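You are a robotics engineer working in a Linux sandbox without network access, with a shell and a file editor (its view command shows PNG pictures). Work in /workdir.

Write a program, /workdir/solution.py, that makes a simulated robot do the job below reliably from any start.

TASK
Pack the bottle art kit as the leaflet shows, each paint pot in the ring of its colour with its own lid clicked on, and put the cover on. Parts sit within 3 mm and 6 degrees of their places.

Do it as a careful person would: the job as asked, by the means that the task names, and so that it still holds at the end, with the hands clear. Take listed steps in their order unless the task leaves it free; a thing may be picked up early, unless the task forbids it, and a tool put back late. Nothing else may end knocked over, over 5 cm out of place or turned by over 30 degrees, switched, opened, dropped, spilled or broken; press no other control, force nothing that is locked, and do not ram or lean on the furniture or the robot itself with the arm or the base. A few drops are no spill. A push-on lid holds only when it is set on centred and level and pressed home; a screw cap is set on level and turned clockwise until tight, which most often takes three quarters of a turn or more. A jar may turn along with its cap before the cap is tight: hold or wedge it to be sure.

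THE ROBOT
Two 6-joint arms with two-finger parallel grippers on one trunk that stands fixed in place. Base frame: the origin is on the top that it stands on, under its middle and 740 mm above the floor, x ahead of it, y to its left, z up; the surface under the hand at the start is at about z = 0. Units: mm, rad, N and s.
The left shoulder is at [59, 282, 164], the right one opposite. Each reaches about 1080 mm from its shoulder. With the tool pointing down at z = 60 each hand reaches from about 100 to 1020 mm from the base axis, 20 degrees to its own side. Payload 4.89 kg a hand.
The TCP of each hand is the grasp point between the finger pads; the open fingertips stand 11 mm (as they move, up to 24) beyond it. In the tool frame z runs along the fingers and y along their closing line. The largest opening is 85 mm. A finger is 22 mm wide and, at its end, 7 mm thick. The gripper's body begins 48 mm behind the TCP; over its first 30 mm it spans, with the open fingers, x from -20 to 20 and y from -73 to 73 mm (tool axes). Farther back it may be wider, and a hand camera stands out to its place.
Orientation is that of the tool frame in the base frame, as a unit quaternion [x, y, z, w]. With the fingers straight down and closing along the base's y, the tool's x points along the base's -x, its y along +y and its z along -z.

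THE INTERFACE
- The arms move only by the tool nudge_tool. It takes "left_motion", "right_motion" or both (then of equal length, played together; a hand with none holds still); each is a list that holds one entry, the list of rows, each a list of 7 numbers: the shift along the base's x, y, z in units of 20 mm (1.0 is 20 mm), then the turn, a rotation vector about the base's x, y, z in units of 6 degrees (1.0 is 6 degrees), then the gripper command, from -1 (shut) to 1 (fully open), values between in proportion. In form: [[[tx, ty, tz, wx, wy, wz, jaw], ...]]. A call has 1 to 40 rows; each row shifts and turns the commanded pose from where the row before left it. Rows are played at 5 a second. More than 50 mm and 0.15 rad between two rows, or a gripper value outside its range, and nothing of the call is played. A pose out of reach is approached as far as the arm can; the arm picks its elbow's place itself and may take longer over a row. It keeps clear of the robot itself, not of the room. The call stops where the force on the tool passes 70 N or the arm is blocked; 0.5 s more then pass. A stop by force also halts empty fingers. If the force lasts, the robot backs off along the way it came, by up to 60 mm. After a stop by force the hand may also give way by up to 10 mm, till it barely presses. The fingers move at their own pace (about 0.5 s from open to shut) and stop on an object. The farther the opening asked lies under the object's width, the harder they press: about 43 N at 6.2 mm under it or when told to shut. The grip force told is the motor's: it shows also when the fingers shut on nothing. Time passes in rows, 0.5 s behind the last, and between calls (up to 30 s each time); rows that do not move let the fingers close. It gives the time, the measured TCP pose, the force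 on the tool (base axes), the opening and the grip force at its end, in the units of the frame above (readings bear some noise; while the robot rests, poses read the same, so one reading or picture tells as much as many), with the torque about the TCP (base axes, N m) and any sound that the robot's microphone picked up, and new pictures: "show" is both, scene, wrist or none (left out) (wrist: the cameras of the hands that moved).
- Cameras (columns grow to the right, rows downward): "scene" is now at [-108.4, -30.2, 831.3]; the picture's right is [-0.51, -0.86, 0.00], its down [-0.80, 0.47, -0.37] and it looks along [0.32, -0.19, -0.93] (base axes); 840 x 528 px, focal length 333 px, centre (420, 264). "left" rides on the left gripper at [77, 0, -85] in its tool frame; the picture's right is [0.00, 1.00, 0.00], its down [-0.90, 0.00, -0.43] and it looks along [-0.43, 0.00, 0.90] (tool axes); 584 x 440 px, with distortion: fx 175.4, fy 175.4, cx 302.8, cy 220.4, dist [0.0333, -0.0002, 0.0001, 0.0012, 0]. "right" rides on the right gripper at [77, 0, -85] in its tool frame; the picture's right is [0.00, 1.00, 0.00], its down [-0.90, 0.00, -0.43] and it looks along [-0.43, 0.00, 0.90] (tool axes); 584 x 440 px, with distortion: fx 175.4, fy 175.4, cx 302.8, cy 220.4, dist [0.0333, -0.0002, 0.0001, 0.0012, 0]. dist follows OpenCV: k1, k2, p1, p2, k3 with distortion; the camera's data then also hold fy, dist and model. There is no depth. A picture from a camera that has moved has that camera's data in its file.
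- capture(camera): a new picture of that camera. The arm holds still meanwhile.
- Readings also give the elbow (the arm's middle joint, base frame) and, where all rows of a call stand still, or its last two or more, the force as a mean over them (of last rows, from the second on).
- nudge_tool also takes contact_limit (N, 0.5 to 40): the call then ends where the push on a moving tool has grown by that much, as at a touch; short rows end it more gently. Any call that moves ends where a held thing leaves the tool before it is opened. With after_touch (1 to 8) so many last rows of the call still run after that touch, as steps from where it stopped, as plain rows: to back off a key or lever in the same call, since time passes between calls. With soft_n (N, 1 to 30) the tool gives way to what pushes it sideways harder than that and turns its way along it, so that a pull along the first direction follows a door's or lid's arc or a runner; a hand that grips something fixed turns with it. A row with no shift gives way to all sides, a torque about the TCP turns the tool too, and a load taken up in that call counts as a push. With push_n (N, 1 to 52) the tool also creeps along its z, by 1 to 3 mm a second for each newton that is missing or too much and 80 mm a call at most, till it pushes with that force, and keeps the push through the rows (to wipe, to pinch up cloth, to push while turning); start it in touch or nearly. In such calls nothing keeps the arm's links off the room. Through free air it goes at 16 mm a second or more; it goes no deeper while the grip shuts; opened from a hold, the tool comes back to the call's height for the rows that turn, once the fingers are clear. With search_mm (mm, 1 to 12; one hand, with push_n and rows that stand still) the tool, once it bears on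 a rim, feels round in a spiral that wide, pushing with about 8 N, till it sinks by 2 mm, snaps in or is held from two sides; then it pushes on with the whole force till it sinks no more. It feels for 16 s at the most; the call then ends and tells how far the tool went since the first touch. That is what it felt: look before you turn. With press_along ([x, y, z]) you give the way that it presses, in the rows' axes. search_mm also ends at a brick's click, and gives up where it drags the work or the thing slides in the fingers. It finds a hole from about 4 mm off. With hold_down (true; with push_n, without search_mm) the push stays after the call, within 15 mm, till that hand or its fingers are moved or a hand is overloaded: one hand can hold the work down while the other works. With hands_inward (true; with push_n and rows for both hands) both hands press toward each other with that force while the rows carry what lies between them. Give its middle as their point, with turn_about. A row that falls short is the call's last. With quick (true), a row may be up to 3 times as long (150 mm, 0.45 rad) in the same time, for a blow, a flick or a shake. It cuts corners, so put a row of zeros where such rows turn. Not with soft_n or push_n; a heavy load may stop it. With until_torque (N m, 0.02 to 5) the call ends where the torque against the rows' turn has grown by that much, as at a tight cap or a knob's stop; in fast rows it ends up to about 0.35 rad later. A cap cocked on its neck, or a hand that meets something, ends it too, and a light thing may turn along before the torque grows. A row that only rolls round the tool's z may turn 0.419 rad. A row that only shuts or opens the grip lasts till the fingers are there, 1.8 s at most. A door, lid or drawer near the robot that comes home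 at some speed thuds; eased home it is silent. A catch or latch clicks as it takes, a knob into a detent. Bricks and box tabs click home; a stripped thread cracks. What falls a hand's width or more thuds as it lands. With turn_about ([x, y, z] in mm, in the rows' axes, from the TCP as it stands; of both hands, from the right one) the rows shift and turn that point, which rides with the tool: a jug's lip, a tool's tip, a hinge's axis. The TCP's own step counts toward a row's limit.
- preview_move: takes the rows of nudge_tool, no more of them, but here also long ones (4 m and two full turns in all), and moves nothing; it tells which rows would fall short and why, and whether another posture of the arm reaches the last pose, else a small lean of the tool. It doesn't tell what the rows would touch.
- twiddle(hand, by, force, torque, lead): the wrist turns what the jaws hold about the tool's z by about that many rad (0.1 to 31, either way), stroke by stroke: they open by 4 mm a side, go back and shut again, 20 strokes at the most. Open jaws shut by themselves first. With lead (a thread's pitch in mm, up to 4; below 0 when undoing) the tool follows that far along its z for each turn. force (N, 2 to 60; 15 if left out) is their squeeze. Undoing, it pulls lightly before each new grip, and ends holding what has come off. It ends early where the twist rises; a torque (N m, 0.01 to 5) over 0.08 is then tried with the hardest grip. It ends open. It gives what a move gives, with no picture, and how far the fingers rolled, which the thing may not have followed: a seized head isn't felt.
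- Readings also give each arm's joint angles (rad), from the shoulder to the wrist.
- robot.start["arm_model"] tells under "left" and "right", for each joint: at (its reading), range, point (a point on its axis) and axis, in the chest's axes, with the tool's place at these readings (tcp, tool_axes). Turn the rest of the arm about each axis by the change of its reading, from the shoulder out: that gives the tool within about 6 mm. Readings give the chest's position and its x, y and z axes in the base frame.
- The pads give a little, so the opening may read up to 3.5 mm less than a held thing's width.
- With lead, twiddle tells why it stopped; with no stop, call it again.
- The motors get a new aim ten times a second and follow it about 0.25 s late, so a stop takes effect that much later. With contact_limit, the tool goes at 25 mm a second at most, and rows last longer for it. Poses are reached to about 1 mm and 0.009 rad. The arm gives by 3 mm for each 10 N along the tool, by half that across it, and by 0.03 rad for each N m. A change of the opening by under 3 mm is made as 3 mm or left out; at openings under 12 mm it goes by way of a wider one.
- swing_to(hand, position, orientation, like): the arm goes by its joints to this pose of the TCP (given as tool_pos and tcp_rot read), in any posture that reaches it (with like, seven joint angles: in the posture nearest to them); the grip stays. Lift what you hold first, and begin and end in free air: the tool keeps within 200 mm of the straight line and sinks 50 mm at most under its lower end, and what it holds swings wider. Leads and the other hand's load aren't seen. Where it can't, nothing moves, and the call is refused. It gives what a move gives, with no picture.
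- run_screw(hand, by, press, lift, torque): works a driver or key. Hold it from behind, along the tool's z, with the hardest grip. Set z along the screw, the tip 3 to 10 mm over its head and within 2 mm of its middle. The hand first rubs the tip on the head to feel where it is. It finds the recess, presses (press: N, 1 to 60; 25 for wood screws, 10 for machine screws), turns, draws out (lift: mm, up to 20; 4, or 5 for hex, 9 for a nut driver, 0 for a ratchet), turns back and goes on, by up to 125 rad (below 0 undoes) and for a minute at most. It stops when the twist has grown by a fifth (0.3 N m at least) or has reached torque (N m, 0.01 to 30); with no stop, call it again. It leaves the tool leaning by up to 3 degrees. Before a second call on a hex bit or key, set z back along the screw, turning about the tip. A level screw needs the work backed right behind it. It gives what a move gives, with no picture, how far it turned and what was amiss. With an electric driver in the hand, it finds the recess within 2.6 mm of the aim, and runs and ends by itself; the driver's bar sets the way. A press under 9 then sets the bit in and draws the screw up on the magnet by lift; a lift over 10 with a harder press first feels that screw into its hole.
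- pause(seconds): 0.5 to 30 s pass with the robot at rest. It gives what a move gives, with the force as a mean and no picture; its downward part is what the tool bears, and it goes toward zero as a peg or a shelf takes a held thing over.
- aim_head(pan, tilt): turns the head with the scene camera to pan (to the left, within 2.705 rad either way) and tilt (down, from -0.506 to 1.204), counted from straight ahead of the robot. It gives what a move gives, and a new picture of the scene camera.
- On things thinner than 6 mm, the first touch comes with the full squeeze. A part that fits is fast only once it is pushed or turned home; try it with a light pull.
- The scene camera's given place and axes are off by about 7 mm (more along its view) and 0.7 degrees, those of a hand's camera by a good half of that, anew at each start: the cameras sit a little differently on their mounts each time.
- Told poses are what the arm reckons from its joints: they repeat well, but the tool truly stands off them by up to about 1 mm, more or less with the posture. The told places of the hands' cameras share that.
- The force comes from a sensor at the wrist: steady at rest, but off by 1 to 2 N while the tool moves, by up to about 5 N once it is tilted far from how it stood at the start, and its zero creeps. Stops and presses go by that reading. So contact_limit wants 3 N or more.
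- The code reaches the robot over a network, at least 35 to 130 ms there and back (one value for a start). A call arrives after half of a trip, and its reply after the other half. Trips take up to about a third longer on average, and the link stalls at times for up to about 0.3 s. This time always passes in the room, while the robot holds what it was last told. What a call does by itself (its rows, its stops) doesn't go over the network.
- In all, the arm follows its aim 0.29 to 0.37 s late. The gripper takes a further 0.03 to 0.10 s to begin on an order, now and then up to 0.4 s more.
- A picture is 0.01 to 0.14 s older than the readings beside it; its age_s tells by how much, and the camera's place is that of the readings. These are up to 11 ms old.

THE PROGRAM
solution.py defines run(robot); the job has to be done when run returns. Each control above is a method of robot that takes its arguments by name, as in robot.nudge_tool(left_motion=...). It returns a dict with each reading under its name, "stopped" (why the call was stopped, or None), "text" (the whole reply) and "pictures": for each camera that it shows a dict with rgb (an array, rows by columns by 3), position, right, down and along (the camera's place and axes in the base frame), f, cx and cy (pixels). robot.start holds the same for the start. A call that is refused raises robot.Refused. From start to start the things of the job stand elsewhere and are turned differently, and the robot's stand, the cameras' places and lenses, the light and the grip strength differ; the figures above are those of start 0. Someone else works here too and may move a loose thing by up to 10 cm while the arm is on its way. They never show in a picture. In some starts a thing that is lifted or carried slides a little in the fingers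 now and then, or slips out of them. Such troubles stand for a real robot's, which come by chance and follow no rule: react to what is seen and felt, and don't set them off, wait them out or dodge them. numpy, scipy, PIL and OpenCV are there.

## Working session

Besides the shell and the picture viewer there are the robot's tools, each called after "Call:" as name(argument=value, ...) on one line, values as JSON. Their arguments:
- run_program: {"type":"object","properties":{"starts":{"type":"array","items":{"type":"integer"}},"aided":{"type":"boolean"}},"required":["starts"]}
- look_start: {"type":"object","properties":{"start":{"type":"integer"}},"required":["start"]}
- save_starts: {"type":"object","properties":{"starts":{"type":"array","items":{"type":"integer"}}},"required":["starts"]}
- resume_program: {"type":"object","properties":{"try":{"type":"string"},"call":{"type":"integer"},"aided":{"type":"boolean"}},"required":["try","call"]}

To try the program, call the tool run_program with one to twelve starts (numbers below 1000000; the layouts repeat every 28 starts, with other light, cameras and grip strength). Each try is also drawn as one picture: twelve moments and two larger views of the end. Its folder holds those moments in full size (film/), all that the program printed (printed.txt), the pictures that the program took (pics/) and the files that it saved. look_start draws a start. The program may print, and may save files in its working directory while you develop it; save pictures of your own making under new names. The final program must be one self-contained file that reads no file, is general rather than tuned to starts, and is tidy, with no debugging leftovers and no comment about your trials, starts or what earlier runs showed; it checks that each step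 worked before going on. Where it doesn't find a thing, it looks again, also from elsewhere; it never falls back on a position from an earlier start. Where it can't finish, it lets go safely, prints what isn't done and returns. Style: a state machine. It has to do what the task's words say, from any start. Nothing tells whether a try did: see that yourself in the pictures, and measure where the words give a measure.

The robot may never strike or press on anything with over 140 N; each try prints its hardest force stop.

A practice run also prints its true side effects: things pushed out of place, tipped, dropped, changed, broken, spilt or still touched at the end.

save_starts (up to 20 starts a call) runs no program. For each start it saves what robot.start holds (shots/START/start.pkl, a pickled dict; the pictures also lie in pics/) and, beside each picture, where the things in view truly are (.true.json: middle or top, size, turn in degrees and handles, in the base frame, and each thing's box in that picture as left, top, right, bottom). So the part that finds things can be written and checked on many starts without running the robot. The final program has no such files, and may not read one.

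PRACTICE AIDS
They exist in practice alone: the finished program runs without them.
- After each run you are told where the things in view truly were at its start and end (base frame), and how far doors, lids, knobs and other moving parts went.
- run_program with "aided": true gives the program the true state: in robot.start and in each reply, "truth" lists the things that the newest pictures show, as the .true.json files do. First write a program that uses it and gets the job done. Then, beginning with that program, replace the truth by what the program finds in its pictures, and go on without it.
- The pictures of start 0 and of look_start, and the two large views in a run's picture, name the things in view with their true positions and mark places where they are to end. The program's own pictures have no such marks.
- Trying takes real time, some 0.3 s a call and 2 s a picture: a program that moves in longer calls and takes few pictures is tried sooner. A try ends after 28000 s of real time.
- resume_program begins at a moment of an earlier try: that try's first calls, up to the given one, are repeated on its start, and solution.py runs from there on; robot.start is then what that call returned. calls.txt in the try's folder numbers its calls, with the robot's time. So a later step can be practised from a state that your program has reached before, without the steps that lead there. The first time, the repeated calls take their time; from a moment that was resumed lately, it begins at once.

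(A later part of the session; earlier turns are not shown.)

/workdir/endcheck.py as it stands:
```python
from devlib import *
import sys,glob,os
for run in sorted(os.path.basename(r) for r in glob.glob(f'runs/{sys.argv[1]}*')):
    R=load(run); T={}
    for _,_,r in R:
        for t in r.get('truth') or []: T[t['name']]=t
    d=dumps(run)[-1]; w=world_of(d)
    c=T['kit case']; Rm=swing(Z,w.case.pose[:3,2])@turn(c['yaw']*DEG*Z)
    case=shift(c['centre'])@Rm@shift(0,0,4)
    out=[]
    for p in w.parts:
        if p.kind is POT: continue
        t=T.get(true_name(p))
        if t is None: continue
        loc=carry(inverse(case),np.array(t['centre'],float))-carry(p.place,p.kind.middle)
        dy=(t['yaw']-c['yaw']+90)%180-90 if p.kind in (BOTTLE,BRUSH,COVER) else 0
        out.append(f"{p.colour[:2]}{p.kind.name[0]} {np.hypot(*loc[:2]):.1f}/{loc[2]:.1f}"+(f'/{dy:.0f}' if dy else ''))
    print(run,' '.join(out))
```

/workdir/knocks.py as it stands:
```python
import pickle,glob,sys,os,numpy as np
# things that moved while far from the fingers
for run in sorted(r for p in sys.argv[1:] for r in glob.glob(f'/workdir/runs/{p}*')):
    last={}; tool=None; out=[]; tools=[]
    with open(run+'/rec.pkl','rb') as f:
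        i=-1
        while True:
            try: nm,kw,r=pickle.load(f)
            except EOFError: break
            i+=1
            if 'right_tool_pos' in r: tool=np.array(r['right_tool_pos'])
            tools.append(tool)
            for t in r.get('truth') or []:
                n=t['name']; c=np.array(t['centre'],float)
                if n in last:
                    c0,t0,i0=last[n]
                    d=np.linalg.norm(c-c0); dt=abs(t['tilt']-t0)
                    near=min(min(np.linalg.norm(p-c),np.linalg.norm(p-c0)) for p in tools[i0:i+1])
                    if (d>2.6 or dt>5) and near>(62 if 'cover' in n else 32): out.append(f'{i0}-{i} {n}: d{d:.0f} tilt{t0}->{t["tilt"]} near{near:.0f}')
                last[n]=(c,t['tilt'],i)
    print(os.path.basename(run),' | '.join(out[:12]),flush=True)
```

```bash
cd /workdir && cat src/p7_job.py
```

```text
# ---------------------------------------------------------------------------
# The job, as a state machine: each state does one step, checks it and returns the next state
# ---------------------------------------------------------------------------
# Places (x, y) above which the camera looks the table over, and those for a wider search.
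SURVEY = [(390, -480), (390, -270), (390, -60), (390, 130), (390, 300), (250, 280), (110, 240), (20, 230), (25, 130),
          (110, 60), (250, 100), (250, -150), (110, -130), (250, -400)]
OUTSKIRTS = [(250, -560), (400, -600), (470, -400), (470, 280), (380, 420),
             (200, 400), (-20, 270), (-20, 140), (30, -170), (140, -270)]
SURVEY_HEIGHT, SEARCH_HEIGHT = 170.0, 125.0
TOUCH = 4.0                 # N: what counts as a touch
MOST_TRIES, MOST_SETBACKS = 14, 25
# How far beside a seat's middle to aim, one attempt after the other.
BESIDE = [(0, 0), (0, 0), (0.8, 0), (-0.8, 0), (0, 0.8), (0, -0.8), (1.6, 0), (-1.6, 0)]


class Job:
    def __init__(self, robot):
        self.robot, self.world = robot, World()
        self.arm = Arm(robot, self.world.refused)
        self.mount = self.told_mount = told_mount(robot.start['pictures']['right'], self.arm.pose())
        self.balance = np.ones(3, np.float32)
        self.views = []             # of the survey
        self.part = None            # the part in work
        self.transfer = None
        self.hold = None            # of the part in the hand
        self.last_seen = {}         # where lost things were
        self.tries = Counter()
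        self.audited = False

    # -- helpers
    def count(self, key, most, problem):
        self.tries[key] += 1
        if self.tries[key] > most:
            raise Stuck(problem)

    def set_mount(self, mount):
        self.mount = mount
        for view in self.views:
            view.set_mount(mount)

    def look(self):
        picture = self.robot.capture(camera='right')['pictures']['right']
        view = View(picture, self.arm.pose(), self.arm.width, self.mount)
        add_layers(view, self.balance)
        DUMP(self)  #DBG
        return view

    def load(self):
        """The held part as points in the tool's frame, or None."""
        if self.hold is not None:
            return carry(self.hold.pose, np.vstack([solid.skin(14) for solid in self.part.kind.solids]))

    def back_off(self, height, along=Z):
        """Draws the hand back by that much, or as far as the arm and its load have room."""
        tools = np.array([raised(self.arm.pose(), share * height, along) for share in np.linspace(0, 1, 9)])
        room = self.world.space(self.part).arm_room(tools, self.arm.width, self.load())
        reach = np.cumprod(room[1:] > min(room[0], 0) - 2).sum()
        self.arm.withdraw(height * reach / 8, along)

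    def route(self, goal):
        if self.hold is None:
            return plan_route(self.world.space(), self.arm.pose(), goal, max(self.arm.opening, self.arm.width))
        space, load = self.world.space(self.part), self.load()
        sag = 0.3 * max(np.abs(load[:, 0]).max() - 30, 0)       # of a long part's ends, should it swing
        margins = [12, 8] if sag < 3 else [12 + sag, 12 + sag / 2, 12, 8]
        routes = (plan_route(space, self.arm.pose(), goal, self.hold.width, load, margin) for margin in margins)
        return next(filter(None, routes), None)

    def go(self, goals):
        """Goes to the first of the goals to which a way is free, and returns its number, or None."""
        for number, goal in enumerate(goals):
            legs = self.route(goal)
            if legs:
                self.arm.follow(legs, 40 if self.hold is None else 28)
                return number
        return None

    def look_from(self, places, height, yaw=0.0):
        """Views from above those of the places that can be reached, with the hand turned to about that yaw."""
        views = []
        self.arm.opening = FULL_OPENING
        for x, y in places:
            tools = np.array([shift(x, y, height) @ turn((yaw + more * DEG) * Z) @ DOWN @ shift(-CAMERA_AT[0], 0, 0)
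                              for more in (0, 30, -30, 60, -60, 90, -90, 135, -135, 180)])
            if self.go(tools[self.world.space().arm_room(tools, FULL_OPENING) > 0][:3]) is not None:
                views.append(self.look())
        return views

    def lose(self, thing):
        LOG('LOST', str(thing))  #DBG
        self.last_seen[thing] = thing.middle()
        thing.missed_at.append(thing.middle())
        if thing is not self.world.case:
            thing.pose, thing.packed = None, False

    def holding(self):
        return self.hold is not None and abs(self.arm.width - self.hold.width) < 3.5

    def look_at_load(self, seated=False):
        """Measures the held part and, in the same picture, the place that it is to go to."""
        if not self.holding():
            raise Trouble(f'the {self.part} slipped out of the fingers')
        view = self.look()
        seen = self.hold.measure(view, seated)
        self.part.pose = view.tool @ self.hold.pose
        doubtful = not seated and (not seen or self.hold.has_slid() and self.part.kind.round)
        if doubtful and self.transfer.spot is None and self.tries[self.part, 'anew'] < 3:
            self.tries[self.part, 'anew'] += 1
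            self.tries['aside'] += 1
            raise Trouble(f'the {self.part} has shifted between the fingers')
        if self.transfer.spot is None and not track_case(self.world, view, self.part.kind is COVER):
            self.lose(self.world.case)
            raise Trouble('the case is not where it was')
        LOG('  load', REC.n, self.part.middle(), TRUE(self.part), 'off', np.array(self.world.offset(self.part)))  #DBG

    # -- states: finding things
    def park(self):
        self.look_from(SURVEY[:1], SURVEY_HEIGHT)
        self.arm.park_left()
        return self.survey

    def survey(self):
        """Finds the board and the case. The case's seeming height tells roughly how far the camera is off."""
        self.count('survey', 3, 'the board and the case are not found')
        world, again = self.world, self.tries['survey'] > 1
        self.mount = self.told_mount
        self.views = self.look_from(SURVEY + OUTSKIRTS * again, SURVEY_HEIGHT, 0.5 * again)
        self.balance = colour_balance(self.views)
        for view in self.views:
            add_layers(view, self.balance)
        for rises in (range(-20, 21, 10), (0,)):
            board = find_board(self.views)
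            if board is None:
                return self.survey
            world.set_board(board, find_leaflet(board, self.views))
            found = candidates(world, world.case, self.views, rises)
            if not found:
                return self.survey
            world.case.pose = found[0][1]
            rise = world.case.pose[2, 3] - BOARD_TOP - FOAM_TOP
            LOG('case', found[0][0], world.case.pose[:3, 3])  #DBG
            if abs(rise) < 5:
                break
            self.set_mount(self.mount @ shift(0, 0, rise / self.mount[2, 2]))
        return self.check_camera

    def check_camera(self):
        """Looks at the case's rings with the wrist rolled four ways, and so learns how the camera sits."""
        world, close = self.world, []
        middle = carry(world.case.pose, (-40, 25, 0))
        joints = joints_for((shift(max(middle[0], 150), max(middle[1], -180), SEARCH_HEIGHT) @ DOWN)[None])
        for roll in (-120, -40, 40, 120):
            joints[0, 5] = roll * DEG
            if self.go(link_frames(joints)[-1]) is not None:
                close.append(self.look())
        found = calibrate(world, self.mount, close, self.views)
        if found is None:
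            return self.survey
        mount, world.case.pose = found
        self.set_mount(mount)
        board = fit_board(world.board, self.views)
        world.set_board(board, find_leaflet(board, self.views))
        LOG('board', board[:2, 3], yaw_of(board) / DEG, find_leaflet(board, self.views))  #DBG
        identify(world, world.parts, self.views)
        world.note_racks()
        world.surveyed = all(part.pose is not None for part in world.parts)
        self.views = []
        return self.choose

    def search(self):
        """Looks for what is missing: around where it was, then all over the table, then from other sides."""
        world = self.world
        missing = [part for part in world.parts if part.pose is None]
        self.count('search', 4, 'not found: ' + ', '.join(map(str, missing or self.last_seen)))
        world.surveyed, yaw = False, self.arm.yaw
        if self.tries['search'] == 1 and self.last_seen:
            views = []
            for place in self.last_seen.values():
                if not best_views(world, world.case, views, place)[2:]:
                    views += self.look_from(circle(65, 0, 4, place)[:, :2], SEARCH_HEIGHT + 10, yaw)
        else:
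            views = self.look_from(SURVEY + OUTSKIRTS, SURVEY_HEIGHT, (0.5, 0, -0.5, 1)[self.tries['search'] - 1])
        world.surveyed = True
        if world.case in self.last_seen and not self.refind_case(views):
            return self.search
        identify(world, missing, views, 0.6 if self.tries['search'] == 1 else 0.5)
        if not self.tries['transfer']:
            world.note_racks()
        self.last_seen = {thing: place for thing, place in self.last_seen.items() if thing.pose is None}
        if any(part.pose is None for part in missing):
            return self.search
        self.tries['search'] = 0
        return self.choose

    def refind_case(self, views):
        world = self.world
        guesses = [(world.case.pose, best_views(world, world.case, views, world.case.pose[:3, 3]))]
        for pose, shown in guesses + [found[1:] for found in candidates(world, world.case, views)[:3]]:
            before = world.case.pose
            world.set_case(pose)
            if any(track_case(world, view) for view in shown):
                return True
            world.set_case(before)
        return False

    # -- states: deciding
    def choose(self):
        """Takes up the leaflet's next step."""
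        world = self.world
        if self.last_seen or any(part.pose is None for part in world.parts):
            return self.search
        part = self.part = next((part for part in world.parts if not part.packed), None)
        if part is None:
            return self.finish
        sideways, upward, angle = world.offset(part)
        LOG('CHOOSE', str(part), REC.n, round(REC.clock), np.array([sideways, upward, angle]))  #DBG
        most_sideways = 4.6 if part.home and part.kind is LID else 2.6
        if sideways < most_sideways and upward < part.kind.entry - (1 if part.home else 3) and angle < 5:
            if part.home or upward < 2.2 and part.kind is not LID:
                part.pose, part.packed = raised(part.pose, -upward), True
                return self.choose
            if self.tries[part, 'press'] < 2:
                return self.press
        self.count(part, MOST_TRIES, f'the {part} does not go into its place')
        if not self.tries['transfer'] and self.tries['slide'] < 2 and plan_slide(world) is not None:
            return self.slide_case
        planners = [plan_transfer, plan_clearing, plan_rescue]
        if part.kind is COVER and not self.audited:
            if sideways > 155:
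                return self.audit
            if part.missed_at:          # it fell on the kit: set it aside first, so as to look the kit over
                planners.insert(0, plan_rescue)
        self.transfer = next(filter(None, (plan(world, part, self.arm.pose()) for plan in planners)), None)
        if self.transfer is None:
            self.count((part, 'room'), 2, f'the hand has no room to take the {part} to its place')
            self.lose(part)
            return self.search
        self.part = self.transfer.part
        LOG('  plan', str(self.part), 'cost', self.transfer.pick.cost, 'lean', hand_lean(self.transfer.pick.tool[None]), 'open', self.transfer.pick.opening, 'spot', None if self.transfer.spot is None else self.transfer.spot[:3, 2:].T.ravel())  #DBG
        return self.approach

    def audit(self):
        """Before the cover goes on: is everything still in its place?"""
        world = self.world
        halves = carry(world.case.pose, [(-50, 0, 0), (50, 0, 0)])
        views = self.look_from(halves[:, :2], SEARCH_HEIGHT, self.arm.yaw)
        if not [view for view in views if track_case(world, view)]:
            self.lose(world.case)
            return self.search
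        for part in world.parts:
            if part.packed and part.kind is not POT:
                borne_out, fit = check_seated(world, part, part.pose, views)
                LOG('  audit', str(part), fit.support, fit.length, fit.change * (1, 1, 1, 57, 57, 57))  #DBG
                part.pose, part.packed = fit.pose, False
                if not borne_out:
                    self.lose(part)
        self.audited = True
        return self.choose

    def slide_case(self):
        """With the shut fingers in its middle well, slides the case away from the robot's stand."""
        self.tries['slide'] += 1
        world, arm = self.world, self.arm
        step = plan_slide(world)
        arm.opening = 0.0
        tips = plan_drags(world, step, arm.pose())[:6]
        number = self.go(raised(tool, LOOK_HEIGHT) for tool in tips)
        if number is None:
            return self.choose
        in_case = inverse(world.case.pose) @ tips[number]
        if not track_case(world, self.look()):
            self.lose(world.case)
            return self.search
        tool = world.case.pose @ in_case
        if not arm.feel([(raised(tool, 14), 5), (tool, 2)], TOUCH):
            lifted = raised(tool, 2.5)      # so that the fingers' friction does not hold the case down
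            arm.feel([(shift(14 * unit(step)) @ lifted, 2), (shift(step + 2.5 * unit(step)) @ lifted, 2.5)], 20)
            world.set_case(shift((arm.pose() - tool)[:3, 3] * (1, 1, 0) - 2.5 * unit(step)) @ world.case.pose)
            arm.feel([(shift(-1.5 * unit(step)) @ arm.pose(), 1)], 15)
        arm.withdraw(LOOK_HEIGHT)
        if not track_case(world, self.look()):
            self.lose(world.case)
        return self.choose

    # -- states: a transfer
    def approach(self):
        """Goes above the part and makes sure that it and its neighbours are still where they were."""
        world, part, pick = self.world, self.part, self.transfer.pick
        self.arm.opening = pick.width + 18
        if self.go([raised(pick.tool, LOOK_HEIGHT, pick.along)]) is None:
            self.look_from([(330, -100)], SURVEY_HEIGHT)
            return self.choose
        view = self.look()
        for other in world.parts:
            near = other is not part and not other.packed and gap(other.pose, part.pose) < 130
            if near and best_views(world, other, [view], other.middle()):
                borne_out, fit = refit(world, other, view)
                if not borne_out and fit.share > 0.9 and fit.support < 0.35:
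                    self.lose(other)
        borne_out, fit = refit(world, part, view)
        LOG('  look', REC.n, borne_out, fit.support, fit.length, (fit.pose - part.pose)[:3, 3], carry(fit.pose, part.kind.middle), TRUE(part))  #DBG
        if not borne_out:
            if any(np.linalg.norm(part.middle() - place) < 5 for place in part.missed_at):
                world.refused.append(self.arm.pose())       # it is there, but shows badly from this side
            self.lose(part)
        if self.last_seen:
            return self.search
        part.pose = fit.pose
        tool = part.pose @ pick.grasp
        free = is_free(world.space(part), tool, pick.along, (0, 4.5, 18, 35), pick.opening)
        return self.grasp if free and gap(tool, pick.tool) < 5 else self.choose

    def grasp(self):
        arm, part, pick = self.arm, self.part, self.transfer.pick
        tool = part.pose @ pick.grasp
        if arm.opening != pick.opening:
            arm.set_opening(pick.opening)
        way_down = [(raised(tool, 40, pick.along), 5), (raised(tool, 6, pick.along), 5), (tool, 2)]
        if arm.feel(way_down, TOUCH + 1) and gap(arm.pose(), tool) > 2:
            arm.withdraw(40, pick.along)
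            self.lose(part)
            self.tries[part, 'met'] += 1
            if self.tries[part, 'met'] > 1:
                self.world.refused.append(tool)
            raise Trouble(f'the fingers met something above the {part}')
        arm.heard_click = part.home = self.audited = False
        arm.set_opening(max(pick.width - 14, 0))
        self.tries['transfer'] += 1
        self.tries[part, 'press'] = self.tries['aside'] = self.tries['carry'] = self.tries['insert'] = 0
        guess = shift((inverse(arm.pose()) @ tool)[:3, 3] * (1, 0, 1)) @ inverse(pick.grasp)
        self.hold = Hold(self.world, part, pick.width, self.look(), guess)
        LOG('  grip', REC.n, arm.width, (inverse(arm.pose()) @ tool)[:3, 3], arm.force)  #DBG
        if not self.holding():
            raise Trouble(f'the fingers did not close on the {part}')
        upward = is_free(self.world.space(part), tool, Z, (8, 18, 35, LOOK_HEIGHT), pick.width)
        arm.withdraw(LOOK_HEIGHT, Z if upward else pick.along)
        return self.carry

    def carry(self):
        """Brings the part above its goal; goes on when a look shows that it is there."""
        if not self.holding():
            raise Trouble(f'the {self.part} slipped out of the fingers')
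        self.tries['carry'] += 1
        transfer = self.transfer
        up, near = transfer.surface()[:3, 2], self.arm.pose() if self.tries['carry'] > 1 else None
        tools = [raised(tool, ABOVE_PLACE, up) for _, tool, _ in transfer.places(self.hold.pose, near, SLACK)[:6]]
        if self.tries['carry'] > 5 or self.go(tools) is None:
            raise Trouble(f'no way is free for the {self.part}')
        self.look_at_load()
        aim = self.aim(4)
        if aim and gap(raised(aim[0], ABOVE_PLACE, up), self.arm.pose()) < 6:
            return self.insert if transfer.spot is None else self.set_down
        return self.carry

    def aim(self, most_turn=12):
        """The tool's pose with the part at its goal, the height above that at which to let go, and the way up."""
        ways = self.transfer.places(self.hold.pose, self.arm.pose(), SLACK)
        if not ways or angle_of(ways[0][1] @ inverse(self.arm.pose())) > most_turn * DEG:
            return None
        return ways[0][1], ways[0][2], self.transfer.surface()[:3, 2]

    def insert(self):
        """Lets the part down into its seat; where it meets the rim, lifts it and tries a little beside."""
        arm, part, entry = self.arm, self.part, self.transfer.entry
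        tool, drop, up = self.aim()
        heights = (entry + 4,) if self.tries['insert'] else (ABOVE_PLACE - 6, entry + 4)
        arm.feel([(raised(tool, height, up), 5) for height in heights], TOUCH + 1)
        self.look_at_load()
        aim = self.aim()
        if aim:
            tool, drop, up = aim
            tool, end = tool @ shift(*BESIDE[self.tries['insert']], 0), drop if drop else -1.2
            stages = (entry + 3.5, 0.8), (max(entry - 3, end + 1), 1.2), (end, 1.6)
            arm.feel([(raised(tool, height, up), step) for height, step in stages], TOUCH)
            self.look_at_load(seated=True)
            LOG('  INSERT', str(part), self.tries['insert'], 'drop', drop, 'force', arm.force, np.array(self.world.offset(part)))  #DBG
            sideways, upward, _ = self.world.offset(part)
            if upward < (entry + drop) / 2 and sideways < 4:
                return self.release
        self.tries['insert'] += 1
        if self.tries['insert'] >= 6 and part.kind is LID and part.missed_at:
            self.back_off(40, self.transfer.surface()[:3, 2])
            self.hold = Hold(self.world, part, self.hold.width, self.look(), self.hold.pose @ LID_TURNED_OVER)
            self.tries['aside'] += 1
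            raise Trouble(f'the {part} does not sink onto its pot, and is taken to be upside down')
        if self.tries['insert'] == len(BESIDE):
            raise Trouble(f'the {part} keeps meeting the rim of its seat')
        if self.aim():
            return self.insert
        self.back_off(25)
        return self.carry

    def set_down(self):
        tool, drop, up = self.aim()
        self.arm.feel([(raised(tool, drop + 10, up), 5), (raised(tool, -7, up), 1.3)], TOUCH)
        if (self.arm.pose() - tool)[2, 3] > drop + 8 or not self.holding():
            raise Trouble(f'the {self.part} did not come down on the board')
        return self.release

    def release(self):
        arm, part, transfer = self.arm, self.part, self.transfer
        pose, up = arm.pose() @ self.hold.pose, transfer.surface()[:3, 2]
        width, self.hold = self.hold.width, None
        arm.set_opening(width + 5)
        if arm.width < width + 2:
            arm.set_opening(width + 7)
        goals = [transfer.goal()] if part.kind.round else [transfer.goal() @ spin for spin in part.kind.spins]
        part.pose = min(goals, key=lambda goal: angle_of(goal @ inverse(pose)))
        if part.kind is LID and transfer.spot is None:
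            arm.withdraw(14 + hand_lean(arm.pose()[None])[0] / 5, up)
            return self.press
        arm.withdraw(LOOK_HEIGHT, up)
        return self.check

    def press(self):
        """Presses a lid on till it clicks, or another part down that stands proud, with the shut fingers."""
        arm, part, world = self.arm, self.part, self.world
        self.tries[part, 'press'] += 1
        up = world.case.pose[:3, 2]
        tools = plan_presses(world, part, arm.pose())[:8]
        arm.set_opening(0.0)
        number = 0
        if not tools or gap(arm.pose(), tools[0]) > 20 or angle_of(tools[0] @ inverse(arm.pose())) > 16 * DEG:
            arm.withdraw(25, up)
            number = self.go(raised(tool, 30, up) for tool in tools)
            if number is None:
                raise Trouble(f'the hand has no room to press the {part}')
        tool = tools[number]
        arm.feel([(raised(tool, 4, up), 3), (raised(tool, -2, up), 1.2)], TOUCH)
        for force in (18, 32, 50) if part.kind is LID else (8,):
            if not (arm.heard_click and part.kind is LID):
                arm.stay(6, push_n=force, press_along=(-up).tolist())
                LOG('  push', force, arm.force, (arm.pose() - tool)[:3, 3])  #DBG
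        fingers = carry(inverse(world.case.pose) @ arm.pose(), hand_balls(0)[:, :3])
        proud = fingers[:, 2].min() - carry(part.place, part.kind.skin)[:, 2].max()
        part.home = arm.heard_click if part.kind is LID else proud < 1.2
        LOG('  proud', proud, part.home)  #DBG
        arm.heard_click = False
        arm.play(blend(arm.pose(), raised(arm.pose(), 12, up), 0, 2), contact_limit=40)
        arm.opening = part.kind.width + 18
        arm.withdraw(LOOK_HEIGHT - 20, up)
        return self.check

    def check(self):
        """Looks whether the part is where it was put."""
        world, part = self.world, self.part
        view = self.look()
        if world.offset(part)[0] > 8:
            borne_out, fit = refit(world, part, view)
        else:
            in_case = inverse(world.case.pose) @ part.pose
            if not track_case(world, view, part.kind is COVER) and part.kind is not COVER:
                self.lose(world.case)
            borne_out, fit = check_seated(world, part, world.case.pose @ in_case, [view])
        part.pose = fit.pose
        LOG('  check', REC.n, borne_out, fit.support, fit.length, fit.change * (1, 1, 1, 57, 57, 57), np.array(world.offset(part)), TRUE(part), TRUE(world.case))  #DBG
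        if not borne_out:
            self.lose(part)
        elif part.kind is POT and world.offset(part)[0] < 2:
            world.part(LID, part.colour).place[:2, 3] = carry(inverse(world.case.pose) @ part.pose, (0, 0, 28))[:2]
        return self.choose

    # -- states: trouble and the end
    def recover(self):
        """Frees the hand: a part that is still held is carried on or set aside, one that fell is looked for."""
        arm = self.arm
        if self.hold is not None and not self.holding():
            self.part.pose = arm.pose() @ self.hold.pose
            self.lose(self.part)
            width, self.hold = self.hold.width, None
            arm.set_opening(min(max(arm.width, width) + 5, FULL_OPENING))
        if self.world.space(self.part).hand_room(arm.pose()[None], arm.width, self.load())[0] < 20:
            self.back_off(40)
        if self.hold is None:
            return self.choose if self.world.case.pose is not None and self.tries['survey'] else self.survey
        self.tries['aside'] += 1
        self.tries['carry'] = self.tries['insert'] = 0
        if self.tries['aside'] == 1 and not self.last_seen:
            return self.carry
        self.part.pose = arm.pose() @ self.hold.pose
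        spots = handy_spots(self.world, self.part, (0, 90, 180)) if self.tries['aside'] < 6 else ()
        for most_drop, spot in itertools.product((6.0, 14.0), spots):
            aside = Transfer(self.world, self.part, spot, most_drop)
            if aside.places(self.hold.pose):
                self.transfer = aside
                return self.carry
        return self.carry if self.tries['aside'] < 5 and not self.last_seen else self.let_go

    def let_go(self):
        """Lowers a part for which there is no better way till it touches something, and opens."""
        arm = self.arm
        arm.feel([(raised(arm.pose(), -arm.pose()[2, 3]), 3)], TOUCH)
        self.part.pose = arm.pose() @ self.hold.pose
        self.lose(self.part)
        self.hold = None
        arm.set_opening(arm.width + 8)
        arm.withdraw(LOOK_HEIGHT)
        return self.choose

    def finish(self):
        """Lets go of what may be held and takes the hand clear."""
        if self.holding():
            self.let_go()
        self.hold = None
        self.arm.opening = max(self.arm.opening, 40)
        tool = self.arm.pose()
        self.go(shift(x, y, max(tool[2, 3], 220)) @ shift(-tool[:3, 3]) @ tool
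                for x, y in (tool[:2, 3], (330, -150), (330, 50)))


def run(robot):
    job = Job(robot)
    state, setbacks = job.park, 0
    while state is not None:
        try:
            state = state()
        except Exception as trouble:
            LOG('SETBACK', REC.n, str(trouble), '' if isinstance(trouble, (Trouble, Stuck)) else __import__('traceback').format_exc())  #DBG
            setbacks += 1
            gives_up = isinstance(trouble, Stuck) or setbacks > MOST_SETBACKS
            print(f'{"Cannot go on" if gives_up else "Setback"}: {trouble}.')
            state = None if state == job.finish else job.finish if gives_up else job.recover
    left = [str(part) for part in job.world.parts if not part.packed]
    print('Not done: ' + ', '.join(left) + '.' if left else 'The kit is packed and covered.')
```

```bash
cd /workdir && python3 build.py dev && python3 -c "import ast;ast.parse(open('solution.py').read())" && wc -l solution.py && cat build.py
```

```text
2385 solution.py
import sys,glob,re
# build.py final | dev [body]
mode=sys.argv[1]
src=''.join(open(f).read() for f in sorted(glob.glob('/workdir/src/p*.py')))
if mode=='final':
    src=''.join(l for l in src.splitlines(True) if not l.rstrip().endswith('#DBG'))
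else:
    src+=open('/workdir/dev_rec.py').read()
    src+=open(sys.argv[2]).read() if len(sys.argv)>2 else '\n_run=run\ndef run(robot):\n    global REC\n    REC=Recorder(robot)\n    _run(REC)\n'
open('/workdir/solution.py','w').write(src)
```

Call:
run_program(starts=[164,165,166,167,168,178,180,181], aided=true)

```text
start 164: the program ran to its end; ended at 605 s after 352 calls; force stops 0; side effects: none; picture: runs/038_start164/film.png
truly, at the start (base frame, mm): kit case middle [262.0, -178.0, 26.0], turned -90.0 degrees; blue kit pot middle [231.0, 61.0, 24.0], turned -103.0 degrees; yellow kit pot middle [66.0, -107.0, 15.0], turned 156.0 degrees; green kit pot middle [287.0, 123.0, 24.0], turned -22.0 degrees; red kit pot middle [123.0, 37.0, 15.0], turned 168.0 degrees; white kit pot middle [193.0, 194.0, 24.0], turned -48.0 degrees; black kit pot middle [297.0, 200.0, 24.0], turned -99.0 degrees; practice bottle middle [432.0, -110.0, 19.0], turned 124.0 degrees; sponge dauber middle [405.0, -201.0, 29.0], turned 99.0 degrees; orange kit brush middle [222.0, -448.0, 24.0], turned -90.0 degrees; purple kit brush middle [272.0, -448.0, 24.0], turned -90.0 degrees; clear kit cover middle [417.0, -458.0, 45.0], turned -90.0 degrees; blue kit pot lid middle [467.0, 95.0, 14.0], turned 91.0 degrees; yellow kit pot lid middle [356.0, 220.0, 14.0], turned 149.0 degrees; green kit pot lid middle [362.0, 28.0, 14.0], turned -10.0 degrees; red kit pot lid middle [456.0, -3.0, 14.0], turned -110.0 degrees
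truly, at the end (base frame, mm): kit case middle [263.0, -178.0, 26.0], turned -90.0 degrees; green kit pot middle [314.0, -176.0, 33.0], turned -24.0 degrees; black kit pot middle [269.0, -177.0, 33.0], turned 35.0 degrees; practice bottle middle [283.0, -267.0, 33.0], turned -90.0 degrees; sponge dauber middle [290.0, -219.0, 38.0], turned -96.0 degrees; orange kit brush middle [229.0, -182.0, 40.0], turned -90.0 degrees; purple kit brush middle [203.0, -182.0, 40.0], turned -90.0 degrees; clear kit cover middle [263.0, -177.0, 54.0], turned -90.0 degrees; blue kit pot lid middle [314.0, -82.0, 46.0], turned 135.0 degrees; yellow kit pot lid middle [314.0, -129.0, 46.0], turned 178.0 degrees; green kit pot lid middle [314.0, -176.0, 46.0], turned -130.0 degrees; red kit pot lid middle [268.0, -82.0, 46.0], turned -125.0 degrees; white kit pot lid middle [268.0, -130.0, 46.0], turned -136.0 degrees; black kit pot lid middle [269.0, -177.0, 46.0], turned 69.0 degrees; kit project board middle [337.0, -178.0, 14.0], turned -90.0 degrees; art kit leaflet middle [613.0, -222.0, 133.0], turned -91.0 degrees
Setback: the orange brush has shifted between the fingers.
The kit is packed and covered.

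start 165: the program ran to its end; ended at 544 s after 337 calls; force stops 0; side effects: none; picture: runs/038_start165/film.png
truly, at the start (base frame, mm): kit case middle [262.0, -78.0, 26.0], turned -90.0 degrees; blue kit pot middle [326.0, 182.0, 24.0], turned -82.0 degrees; yellow kit pot middle [-8.0, 112.0, 15.0], turned 1.0 degrees; green kit pot middle [246.0, 192.0, 24.0], turned -162.0 degrees; red kit pot middle [185.0, 260.0, 24.0], turned 167.0 degrees; white kit pot middle [201.0, 326.0, 24.0], turned 131.0 degrees; black kit pot middle [249.0, 268.0, 24.0], turned -57.0 degrees; practice bottle middle [446.0, 25.0, 19.0], turned 0.0 degrees; sponge dauber middle [457.0, -107.0, 29.0], turned -176.0 degrees; orange kit brush middle [222.0, -348.0, 24.0], turned -90.0 degrees; purple kit brush middle [272.0, -348.0, 24.0], turned -90.0 degrees; clear kit cover middle [417.0, -358.0, 45.0], turned -90.0 degrees; blue kit pot lid middle [399.0, -77.0, 14.0], turned -63.0 degrees; yellow kit pot lid middle [514.0, 241.0, 11.0], turned -118.0 degrees; green kit pot lid middle [374.0, 165.0, 14.0], turned 165.0 degrees; red kit pot lid middle [381.0, 337.0, 14.0], turned -66.0 degrees
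truly, at the end (base frame, mm): kit case middle [262.0, -78.0, 26.0], turned -90.0 degrees; blue kit pot middle [314.0, 18.0, 33.0], turned -38.0 degrees; green kit pot middle [314.0, -76.0, 33.0], turned -162.0 degrees; practice bottle middle [283.0, -168.0, 33.0], turned -90.0 degrees; sponge dauber middle [291.0, -119.0, 38.0], turned -11.0 degrees; orange kit brush middle [229.0, -82.0, 40.0], turned -90.0 degrees; purple kit brush middle [202.0, -81.0, 40.0], turned -90.0 degrees; clear kit cover middle [262.0, -77.0, 54.0], turned -90.0 degrees; blue kit pot lid middle [314.0, 18.0, 46.0], turned 57.0 degrees; yellow kit pot lid middle [314.0, -29.0, 46.0], turned -166.0 degrees; green kit pot lid middle [314.0, -76.0, 46.0], turned 45.0 degrees; red kit pot lid middle [268.0, 18.0, 46.0], turned -126.0 degrees; white kit pot lid middle [267.0, -29.0, 46.0], turned -44.0 degrees; black kit pot lid middle [268.0, -76.0, 46.0], turned 28.0 degrees; kit project board middle [337.0, -78.0, 14.0], turned -90.0 degrees; art kit leaflet middle [622.0, -85.0, 133.0], turned -92.0 degrees
The kit is packed and covered.

start 166: the program ran to its end; ended at 563 s after 332 calls; force stops 0; side effects: none; picture: runs/038_start166/film.png
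truly, at the start (base frame, mm): kit case middle [190.0, -164.0, 26.0], turned -1.0 degrees; blue kit pot middle [239.0, 223.0, 24.0], turned -2.0 degrees; yellow kit pot middle [90.0, 58.0, 15.0], turned 149.0 degrees; green kit pot middle [284.0, 277.0, 24.0], turned 134.0 degrees; red kit pot middle [216.0, 127.0, 24.0], turned 139.0 degrees; white kit pot middle [181.0, 187.0, 24.0], turned -104.0 degrees; black kit pot middle [277.0, 127.0, 24.0], turned 29.0 degrees; practice bottle middle [490.0, 235.0, 19.0], turned 178.0 degrees; sponge dauber middle [456.0, -170.0, 29.0], turned -82.0 degrees; orange kit brush middle [222.0, -348.0, 24.0], turned -90.0 degrees; purple kit brush middle [272.0, -348.0, 24.0], turned -90.0 degrees; clear kit cover middle [417.0, -358.0, 45.0], turned -90.0 degrees; blue kit pot lid middle [469.0, 94.0, 14.0], turned 105.0 degrees; yellow kit pot lid middle [357.0, 266.0, 14.0], turned -140.0 degrees; green kit pot lid middle [472.0, -30.0, 14.0], turned -2.0 degrees; red kit pot lid middle [419.0, -15.0, 14.0], turned 176.0 degrees
truly, at the end (base frame, mm): kit case middle [191.0, -163.0, 26.0], turned -2.0 degrees; green kit pot middle [192.0, -112.0, 33.0], turned -138.0 degrees; black kit pot middle [191.0, -158.0, 33.0], turned -168.0 degrees; practice bottle middle [282.0, -146.0, 33.0], turned -2.0 degrees; sponge dauber middle [234.0, -136.0, 38.0], turned 52.0 degrees; orange kit brush middle [195.0, -198.0, 40.0], turned -1.0 degrees; purple kit brush middle [194.0, -224.0, 40.0], turned -1.0 degrees; clear kit cover middle [191.0, -163.0, 54.0], turned -1.0 degrees; blue kit pot lid middle [98.0, -110.0, 46.0], turned -108.0 degrees; yellow kit pot lid middle [145.0, -111.0, 46.0], turned -141.0 degrees; green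 kit pot lid middle [192.0, -112.0, 46.0], turned 27.0 degrees; red kit pot lid middle [97.0, -156.0, 46.0], turned -170.0 degrees; white kit pot lid middle [144.0, -157.0, 46.0], turned -72.0 degrees; black kit pot lid middle [191.0, -158.0, 46.0], turned 55.0 degrees; kit project board middle [337.0, -78.0, 14.0], turned -90.0 degrees; art kit leaflet middle [618.0, -79.0, 133.0], turned -92.0 degrees
The kit is packed and covered.

start 167: the program ran to its end; ended at 656 s after 384 calls; force stops 0; side effects: none; picture: runs/038_start167/film.png
truly, at the start (base frame, mm): kit case middle [262.0, -78.0, 26.0], turned -90.0 degrees; blue kit pot middle [302.0, 189.0, 24.0], turned -57.0 degrees; yellow kit pot middle [28.0, 80.0, 15.0], turned -63.0 degrees; green kit pot middle [243.0, 83.0, 24.0], turned 78.0 degrees; red kit pot middle [222.0, 272.0, 24.0], turned 107.0 degrees; black kit pot middle [307.0, 92.0, 24.0], turned 175.0 degrees; practice bottle middle [389.0, 45.0, 19.0], turned -1.0 degrees; sponge dauber middle [421.0, -273.0, 29.0], turned 42.0 degrees; orange kit brush middle [222.0, -348.0, 24.0], turned -90.0 degrees; purple kit brush middle [272.0, -348.0, 24.0], turned -90.0 degrees; clear kit cover middle [442.0, -407.0, 45.0], turned 178.0 degrees; blue kit pot lid middle [359.0, 299.0, 14.0], turned -63.0 degrees; yellow kit pot lid middle [493.0, 255.0, 14.0], turned 80.0 degrees; green kit pot lid middle [456.0, 313.0, 14.0], turned 101.0 degrees; red kit pot lid middle [452.0, 74.0, 14.0], turned 169.0 degrees; white kit pot lid middle [405.0, 192.0, 14.0], turned 138.0 degrees
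truly, at the end (base frame, mm): kit case middle [262.0, -77.0, 26.0], turned -90.0 degrees; blue kit pot middle [314.0, 18.0, 33.0], turned -12.0 degrees; green kit pot middle [314.0, -76.0, 33.0], turned 80.0 degrees; black kit pot middle [268.0, -76.0, 33.0], turned 25.0 degrees; practice bottle middle [283.0, -168.0, 33.0], turned -91.0 degrees; sponge dauber middle [291.0, -120.0, 38.0], turned -138.0 degrees; orange kit brush middle [229.0, -82.0, 40.0], turned -90.0 degrees; purple kit brush middle [203.0, -82.0, 40.0], turned -90.0 degrees; clear kit cover middle [263.0, -78.0, 54.0], turned -90.0 degrees; blue kit pot lid middle [314.0, 18.0, 46.0], turned 27.0 degrees; yellow kit pot lid middle [314.0, -29.0, 46.0], turned 79.0 degrees; green kit pot lid middle [314.0, -76.0, 46.0], turned -36.0 degrees; red kit pot lid middle [267.0, 18.0, 46.0], turned 154.0 degrees; white kit pot lid middle [268.0, -29.0, 46.0], turned 107.0 degrees; black kit pot lid middle [268.0, -76.0, 46.0], turned -55.0 degrees; kit project board middle [337.0, -78.0, 14.0], turned -90.0 degrees
Setback: the white pot has shifted between the fingers.
The kit is packed and covered.

start 168: the program ran to its end; ended at 577 s after 337 calls; force stops 0; side effects: none; picture: runs/038_start168/film.png
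truly, at the start (base frame, mm): kit case middle [230.0, -128.0, 26.0], turned -1.0 degrees; blue kit pot middle [280.0, 193.0, 24.0], turned 5.0 degrees; yellow kit pot middle [108.0, 4.0, 15.0], turned 123.0 degrees; green kit pot middle [279.0, 107.0, 24.0], turned -107.0 degrees; red kit pot middle [132.0, 116.0, 15.0], turned 90.0 degrees; white kit pot middle [186.0, 101.0, 24.0], turned 95.0 degrees; black kit pot middle [263.0, 34.0, 24.0], turned -178.0 degrees; practice bottle middle [399.0, 56.0, 19.0], turned 33.0 degrees; sponge dauber middle [452.0, -242.0, 29.0], turned 178.0 degrees; orange kit brush middle [222.0, -448.0, 24.0], turned -90.0 degrees; purple kit brush middle [272.0, -448.0, 24.0], turned -90.0 degrees; clear kit cover middle [417.0, -458.0, 45.0], turned -90.0 degrees; blue kit pot lid middle [448.0, 233.0, 14.0], turned 64.0 degrees; yellow kit pot lid middle [380.0, 238.0, 14.0], turned -60.0 degrees; green kit pot lid middle [421.0, 152.0, 14.0], turned -24.0 degrees; red kit pot lid middle [483.0, 81.0, 14.0], turned -14.0 degrees
truly, at the end (base frame, mm): kit case middle [231.0, -128.0, 26.0], turned -1.0 degrees; blue kit pot middle [137.0, -74.0, 33.0], turned 48.0 degrees; green kit pot middle [231.0, -76.0, 33.0], turned -19.0 degrees; black kit pot middle [231.0, -122.0, 33.0], turned -14.0 degrees; practice bottle middle [321.0, -109.0, 33.0], turned -1.0 degrees; sponge dauber middle [274.0, -100.0, 38.0], turned -49.0 degrees; orange kit brush middle [235.0, -162.0, 40.0], turned -1.0 degrees; purple kit brush middle [235.0, -188.0, 40.0], turned -1.0 degrees; clear kit cover middle [232.0, -128.0, 54.0], turned -1.0 degrees; blue kit pot lid middle [137.0, -74.0, 46.0], turned 123.0 degrees; yellow kit pot lid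 middle [185.0, -75.0, 46.0], turned -17.0 degrees; green kit pot lid middle [231.0, -76.0, 46.0], turned -130.0 degrees; red kit pot lid middle [137.0, -120.0, 46.0], turned -61.0 degrees; white kit pot lid middle [184.0, -121.0, 46.0], turned 61.0 degrees; black kit pot lid middle [231.0, -122.0, 46.0], turned 135.0 degrees; kit project board middle [337.0, -178.0, 14.0], turned -90.0 degrees
The kit is packed and covered.

start 178: the program ran to its end; ended at 798 s after 445 calls; force stops 0; side effects: none; picture: runs/038_start178/film.png
truly, at the start (base frame, mm): kit case middle [225.0, -113.0, 26.0], turned 173.0 degrees; blue kit pot middle [251.0, 303.0, 24.0], turned -113.0 degrees; yellow kit pot middle [221.0, 152.0, 24.0], turned 105.0 degrees; green kit pot middle [307.0, 229.0, 24.0], turned 8.0 degrees; red kit pot middle [170.0, 98.0, 24.0], turned -130.0 degrees; white kit pot middle [76.0, 65.0, 15.0], turned -33.0 degrees; black kit pot middle [341.0, 38.0, 24.0], turned -167.0 degrees; practice bottle middle [432.0, -43.0, 19.0], turned -138.0 degrees; sponge dauber middle [419.0, -184.0, 29.0], turned 26.0 degrees; orange kit brush middle [222.0, -347.0, 24.0], turned -90.0 degrees; purple kit brush middle [272.0, -347.0, 24.0], turned -90.0 degrees; clear kit cover middle [480.0, -451.0, 42.0], turned -155.0 degrees; blue kit pot lid middle [516.0, 175.0, 11.0], turned 104.0 degrees; yellow kit pot lid middle [394.0, 321.0, 14.0], turned -41.0 degrees; green kit pot lid middle [457.0, 330.0, 14.0], turned -39.0 degrees; red kit pot lid middle [397.0, 60.0, 14.0], turned 99.0 degrees
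truly, at the end (base frame, mm): kit case middle [226.0, -113.0, 26.0], turned 173.0 degrees; green kit pot middle [221.0, -163.0, 33.0], turned -144.0 degrees; black kit pot middle [226.0, -117.0, 33.0], turned -23.0 degrees; practice bottle middle [134.0, -122.0, 33.0], turned 174.0 degrees; sponge dauber middle [181.0, -135.0, 38.0], turned 169.0 degrees; orange kit brush middle [225.0, -78.0, 40.0], turned 173.0 degrees; purple kit brush middle [228.0, -52.0, 40.0], turned 173.0 degrees; clear kit cover middle [225.0, -113.0, 54.0], turned -7.0 degrees; blue kit pot lid middle [314.0, -175.0, 46.0], turned 116.0 degrees; yellow kit pot lid middle [268.0, -169.0, 46.0], turned 9.0 degrees; green kit pot lid middle [221.0, -163.0, 46.0], turned 149.0 degrees; red kit pot lid middle [320.0, -129.0, 46.0], turned 46.0 degrees; white kit pot lid middle [273.0, -123.0, 46.0], turned 94.0 degrees; black kit pot lid middle [226.0, -117.0, 46.0], turned -22.0 degrees; kit project board middle [337.0, -78.0, 14.0], turned -90.0 degrees; art kit leaflet middle [607.0, -78.0, 133.0], turned -90.0 degrees
Setback: the load has moved in the fingers.
Setback: the blue pot has shifted between the fingers.
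Setback: the yellow lid has shifted between the fingers.
Setback: the load has moved in the fingers.
Setback: the clear cover slipped out of the fingers.
The kit is packed and covered.

start 180: the program ran to its end; ended at 598 s after 346 calls; force stops 0; side effects: none; picture: runs/038_start180/film.png
truly, at the start (base frame, mm): kit case middle [262.0, -178.0, 26.0], turned -90.0 degrees; blue kit pot middle [228.0, 48.0, 24.0], turned -160.0 degrees; yellow kit pot middle [202.0, 0.0, 24.0], turned -96.0 degrees; green kit pot middle [225.0, 154.0, 24.0], turned -168.0 degrees; red kit pot middle [130.0, -6.0, 15.0], turned 116.0 degrees; white kit pot middle [89.0, 123.0, 15.0], turned 102.0 degrees; black kit pot middle [327.0, 205.0, 24.0], turned -114.0 degrees; practice bottle middle [407.0, -117.0, 19.0], turned -164.0 degrees; sponge dauber middle [409.0, -198.0, 29.0], turned -130.0 degrees; purple kit brush middle [273.0, -447.0, 24.0], turned -90.0 degrees; clear kit cover middle [417.0, -458.0, 45.0], turned -90.0 degrees; blue kit pot lid middle [516.0, 117.0, 11.0], turned -130.0 degrees; yellow kit pot lid middle [475.0, 49.0, 14.0], turned 160.0 degrees; green kit pot lid middle [357.0, 12.0, 14.0], turned -90.0 degrees; red kit pot lid middle [409.0, 31.0, 14.0], turned 127.0 degrees; white kit pot lid middle [439.0, 138.0, 14.0], turned 53.0 degrees
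truly, at the end (base frame, mm): kit case middle [263.0, -177.0, 26.0], turned -90.0 degrees; black kit pot middle [269.0, -176.0, 33.0], turned 36.0 degrees; practice bottle middle [283.0, -267.0, 33.0], turned -90.0 degrees; sponge dauber middle [291.0, -219.0, 38.0], turned 35.0 degrees; orange kit brush middle [229.0, -182.0, 40.0], turned -90.0 degrees; purple kit brush middle [202.0, -182.0, 40.0], turned -90.0 degrees; clear kit cover middle [263.0, -178.0, 54.0], turned -90.0 degrees; blue kit pot lid middle [314.0, -82.0, 46.0], turned -71.0 degrees; yellow kit pot lid middle [314.0, -129.0, 46.0], turned -156.0 degrees; green kit pot lid middle [315.0, -176.0, 46.0], turned 150.0 degrees; red kit pot lid middle [268.0, -82.0, 46.0], turned 83.0 degrees; white kit pot lid middle [268.0, -129.0, 46.0], turned -7.0 degrees; black kit pot lid middle [269.0, -176.0, 46.0], turned 166.0 degrees; kit project board middle [337.0, -178.0, 14.0], turned -90.0 degrees; art kit leaflet middle [624.0, -221.0, 133.0], turned -91.0 degrees
Setback: the orange brush has shifted between the fingers.
The kit is packed and covered.

start 181: the program ran to its end; ended at 552 s after 334 calls; force stops 0; side effects: none; picture: runs/038_start181/film.png
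truly, at the start (base frame, mm): kit case middle [262.0, -78.0, 26.0], turned -90.0 degrees; blue kit pot middle [305.0, 302.0, 24.0], turned 63.0 degrees; yellow kit pot middle [147.0, 129.0, 15.0], turned -140.0 degrees; green kit pot middle [337.0, 247.0, 24.0], turned -21.0 degrees; red kit pot middle [194.0, 229.0, 24.0], turned -25.0 degrees; white kit pot middle [210.0, 339.0, 24.0], turned 7.0 degrees; black kit pot middle [284.0, 254.0, 24.0], turned -8.0 degrees; practice bottle middle [441.0, -37.0, 19.0], turned 113.0 degrees; sponge dauber middle [452.0, -107.0, 29.0], turned -151.0 degrees; orange kit brush middle [222.0, -348.0, 24.0], turned -90.0 degrees; purple kit brush middle [272.0, -348.0, 24.0], turned -90.0 degrees; clear kit cover middle [417.0, -358.0, 45.0], turned -90.0 degrees; blue kit pot lid middle [415.0, 49.0, 14.0], turned -165.0 degrees; yellow kit pot lid middle [471.0, 251.0, 14.0], turned 38.0 degrees; green kit pot lid middle [474.0, 47.0, 14.0], turned 6.0 degrees; red kit pot lid middle [512.0, 195.0, 12.0], turned 112.0 degrees
truly, at the end (base frame, mm): kit case middle [262.0, -78.0, 26.0], turned -90.0 degrees; blue kit pot middle [314.0, 18.0, 33.0], turned 109.0 degrees; green kit pot middle [314.0, -76.0, 33.0], turned -23.0 degrees; black kit pot middle [268.0, -76.0, 33.0], turned -172.0 degrees; practice bottle middle [283.0, -167.0, 33.0], turned -90.0 degrees; sponge dauber middle [291.0, -119.0, 38.0], turned 14.0 degrees; orange kit brush middle [229.0, -82.0, 40.0], turned -90.0 degrees; purple kit brush middle [202.0, -82.0, 40.0], turned -90.0 degrees; clear kit cover middle [262.0, -78.0, 54.0], turned -90.0 degrees; blue kit pot lid middle [314.0, 18.0, 46.0], turned -105.0 degrees; yellow kit pot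 lid middle [314.0, -29.0, 46.0], turned 82.0 degrees; green kit pot lid middle [314.0, -76.0, 46.0], turned -54.0 degrees; red kit pot lid middle [268.0, 18.0, 46.0], turned 71.0 degrees; white kit pot lid middle [268.0, -29.0, 46.0], turned -47.0 degrees; black kit pot lid middle [268.0, -76.0, 46.0], turned 103.0 degrees; kit project board middle [337.0, -78.0, 14.0], turned -90.0 degrees
The kit is packed and covered.
```

```bash
cd /workdir && python3 endcheck.py 038 2>&1 | tail -30; python3 knocks.py 038 2>&1 | tail -30; grep -h SETBACK runs/038_*/log.txt | cut -c1-200; grep -h LOST runs/038_*/log.txt | cut -c1-200
```

```text
038_start164 grl 1.0/-0.2 yel 1.0/-0.1 bll 1.0/0.0 rel 1.0/-0.1 spd 1.4/-0.0 whb 1.4/0.4 pub 1.0/-0.8 orb 1.0/-0.8 clc 0.9/0.0
038_start165 grl 1.4/-0.3 yel 1.4/-0.2 bll 1.4/-0.2 rel 1.4/-0.1 spd 1.4/-0.1 whb 0.0/0.3 pub 2.0/-0.7 orb 1.4/-0.7 clc 1.0/0.0
038_start166 grl 0.2/-0.2 yel 0.7/-0.2 bll 1.3/-0.3 rel 1.5/-0.3 spd 0.5/0.0 whb 0.9/0.6 pub 0.9/-0.8/1 orb 0.9/-0.7/1 clc 0.0/-0.0/1
038_start167 grl 0.9/-0.1 yel 0.9/-0.2 bll 0.9/-0.4 whl 0.9/-0.4 rel 0.1/-0.5 spd 1.4/0.2 whb 1.0/0.8/-1 pub 1.0/-0.9 orb 1.0/-0.8 clc 1.3/0.0
038_start168 grl 1.0/-0.4 yel 1.6/-0.4 bll 1.4/-0.4 rel 1.7/-0.3 spd 0.9/-0.1 whb 0.5/0.4 pub 0.1/-0.6 orb 0.4/-0.6 clc 1.0/-0.0
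038_start178 grl 0.9/0.0 yel 0.8/0.2 bll 0.4/0.4 rel 0.7/0.1 spd 0.8/0.0 whb 0.9/0.3/1 pub 1.0/-1.1 orb 0.8/-1.0 clc 1.1/-0.0
038_start180 grl 1.0/-0.3 yel 0.0/-0.3 bll 0.0/-0.3 whl 0.0/-0.3 rel 0.0/-0.3 spd 0.0/0.0 whb 1.0/0.5 pub 1.0/-0.7 orb 0.0/-0.7 clc 1.0/0.0
038_start181 grl 1.4/-0.3 yel 1.4/-0.3 bll 1.4/-0.3 rel 1.4/-0.3 spd 1.4/-0.0 whb 1.0/0.5 pub 1.0/-0.7 orb 1.4/-0.7 clc 0.0/-0.0
038_start164 
038_start165 
038_start166 121-122 blue kit pot: d7 tilt0->5 near61 | 121-122 green kit pot: d3 tilt0->5 near60 | 121-122 green kit pot lid: d4 tilt0->5 near51 | 123-124 blue kit pot: d6 tilt5->1 near61 | 123-124 yellow kit pot: d3 tilt4->1 near39 | 123-124 green kit pot: d3 tilt5->1 near59 | 123-124 green kit pot lid: d4 tilt5->1 near51 | 141-142 blue kit pot: d3 tilt0->1 near40 | 142-143 blue kit pot: d4 tilt1->3 near38 | 143-144 kit case: d3 tilt5->1 near115 | 143-144 blue kit pot: d6 tilt3->2 near36 | 143-144 green kit pot: d3 tilt5->1 near99
038_start167 
038_start168 142-143 kit case: d6 tilt0->5 near114 | 142-143 blue kit pot: d3 tilt0->3 near40 | 142-143 yellow kit pot: d3 tilt0->5 near60 | 142-143 green kit pot: d6 tilt0->5 near98 | 142-143 yellow kit pot lid: d4 tilt0->5 near51 | 142-143 green kit pot lid: d6 tilt0->5 near94 | 143-144 kit case: d4 tilt5->9 near112 | 143-144 green kit pot: d4 tilt5->9 near96 | 143-144 green kit pot lid: d5 tilt5->9 near90 | 144-145 kit case: d10 tilt9->0 near112 | 144-145 blue kit pot: d5 tilt5->1 near37 | 144-145 yellow kit pot: d4 tilt9->0 near57
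038_start178 98-99 blue kit pot: d70 tilt0->0 near74
038_start180 
038_start181 
SETBACK 311 the orange brush has shifted between the fingers 
SETBACK 195 the white pot has shifted between the fingers 
SETBACK 46 the load has moved in the fingers 
SETBACK 116 the blue pot has shifted between the fingers 
SETBACK 167 the yellow lid has shifted between the fingers 
SETBACK 296 the load has moved in the fingers 
SETBACK 415 the clear cover slipped out of the fingers 
SETBACK 305 the orange brush has shifted between the fingers 
LOST green pot
LOST blue pot
LOST white lid
LOST clear cover
```

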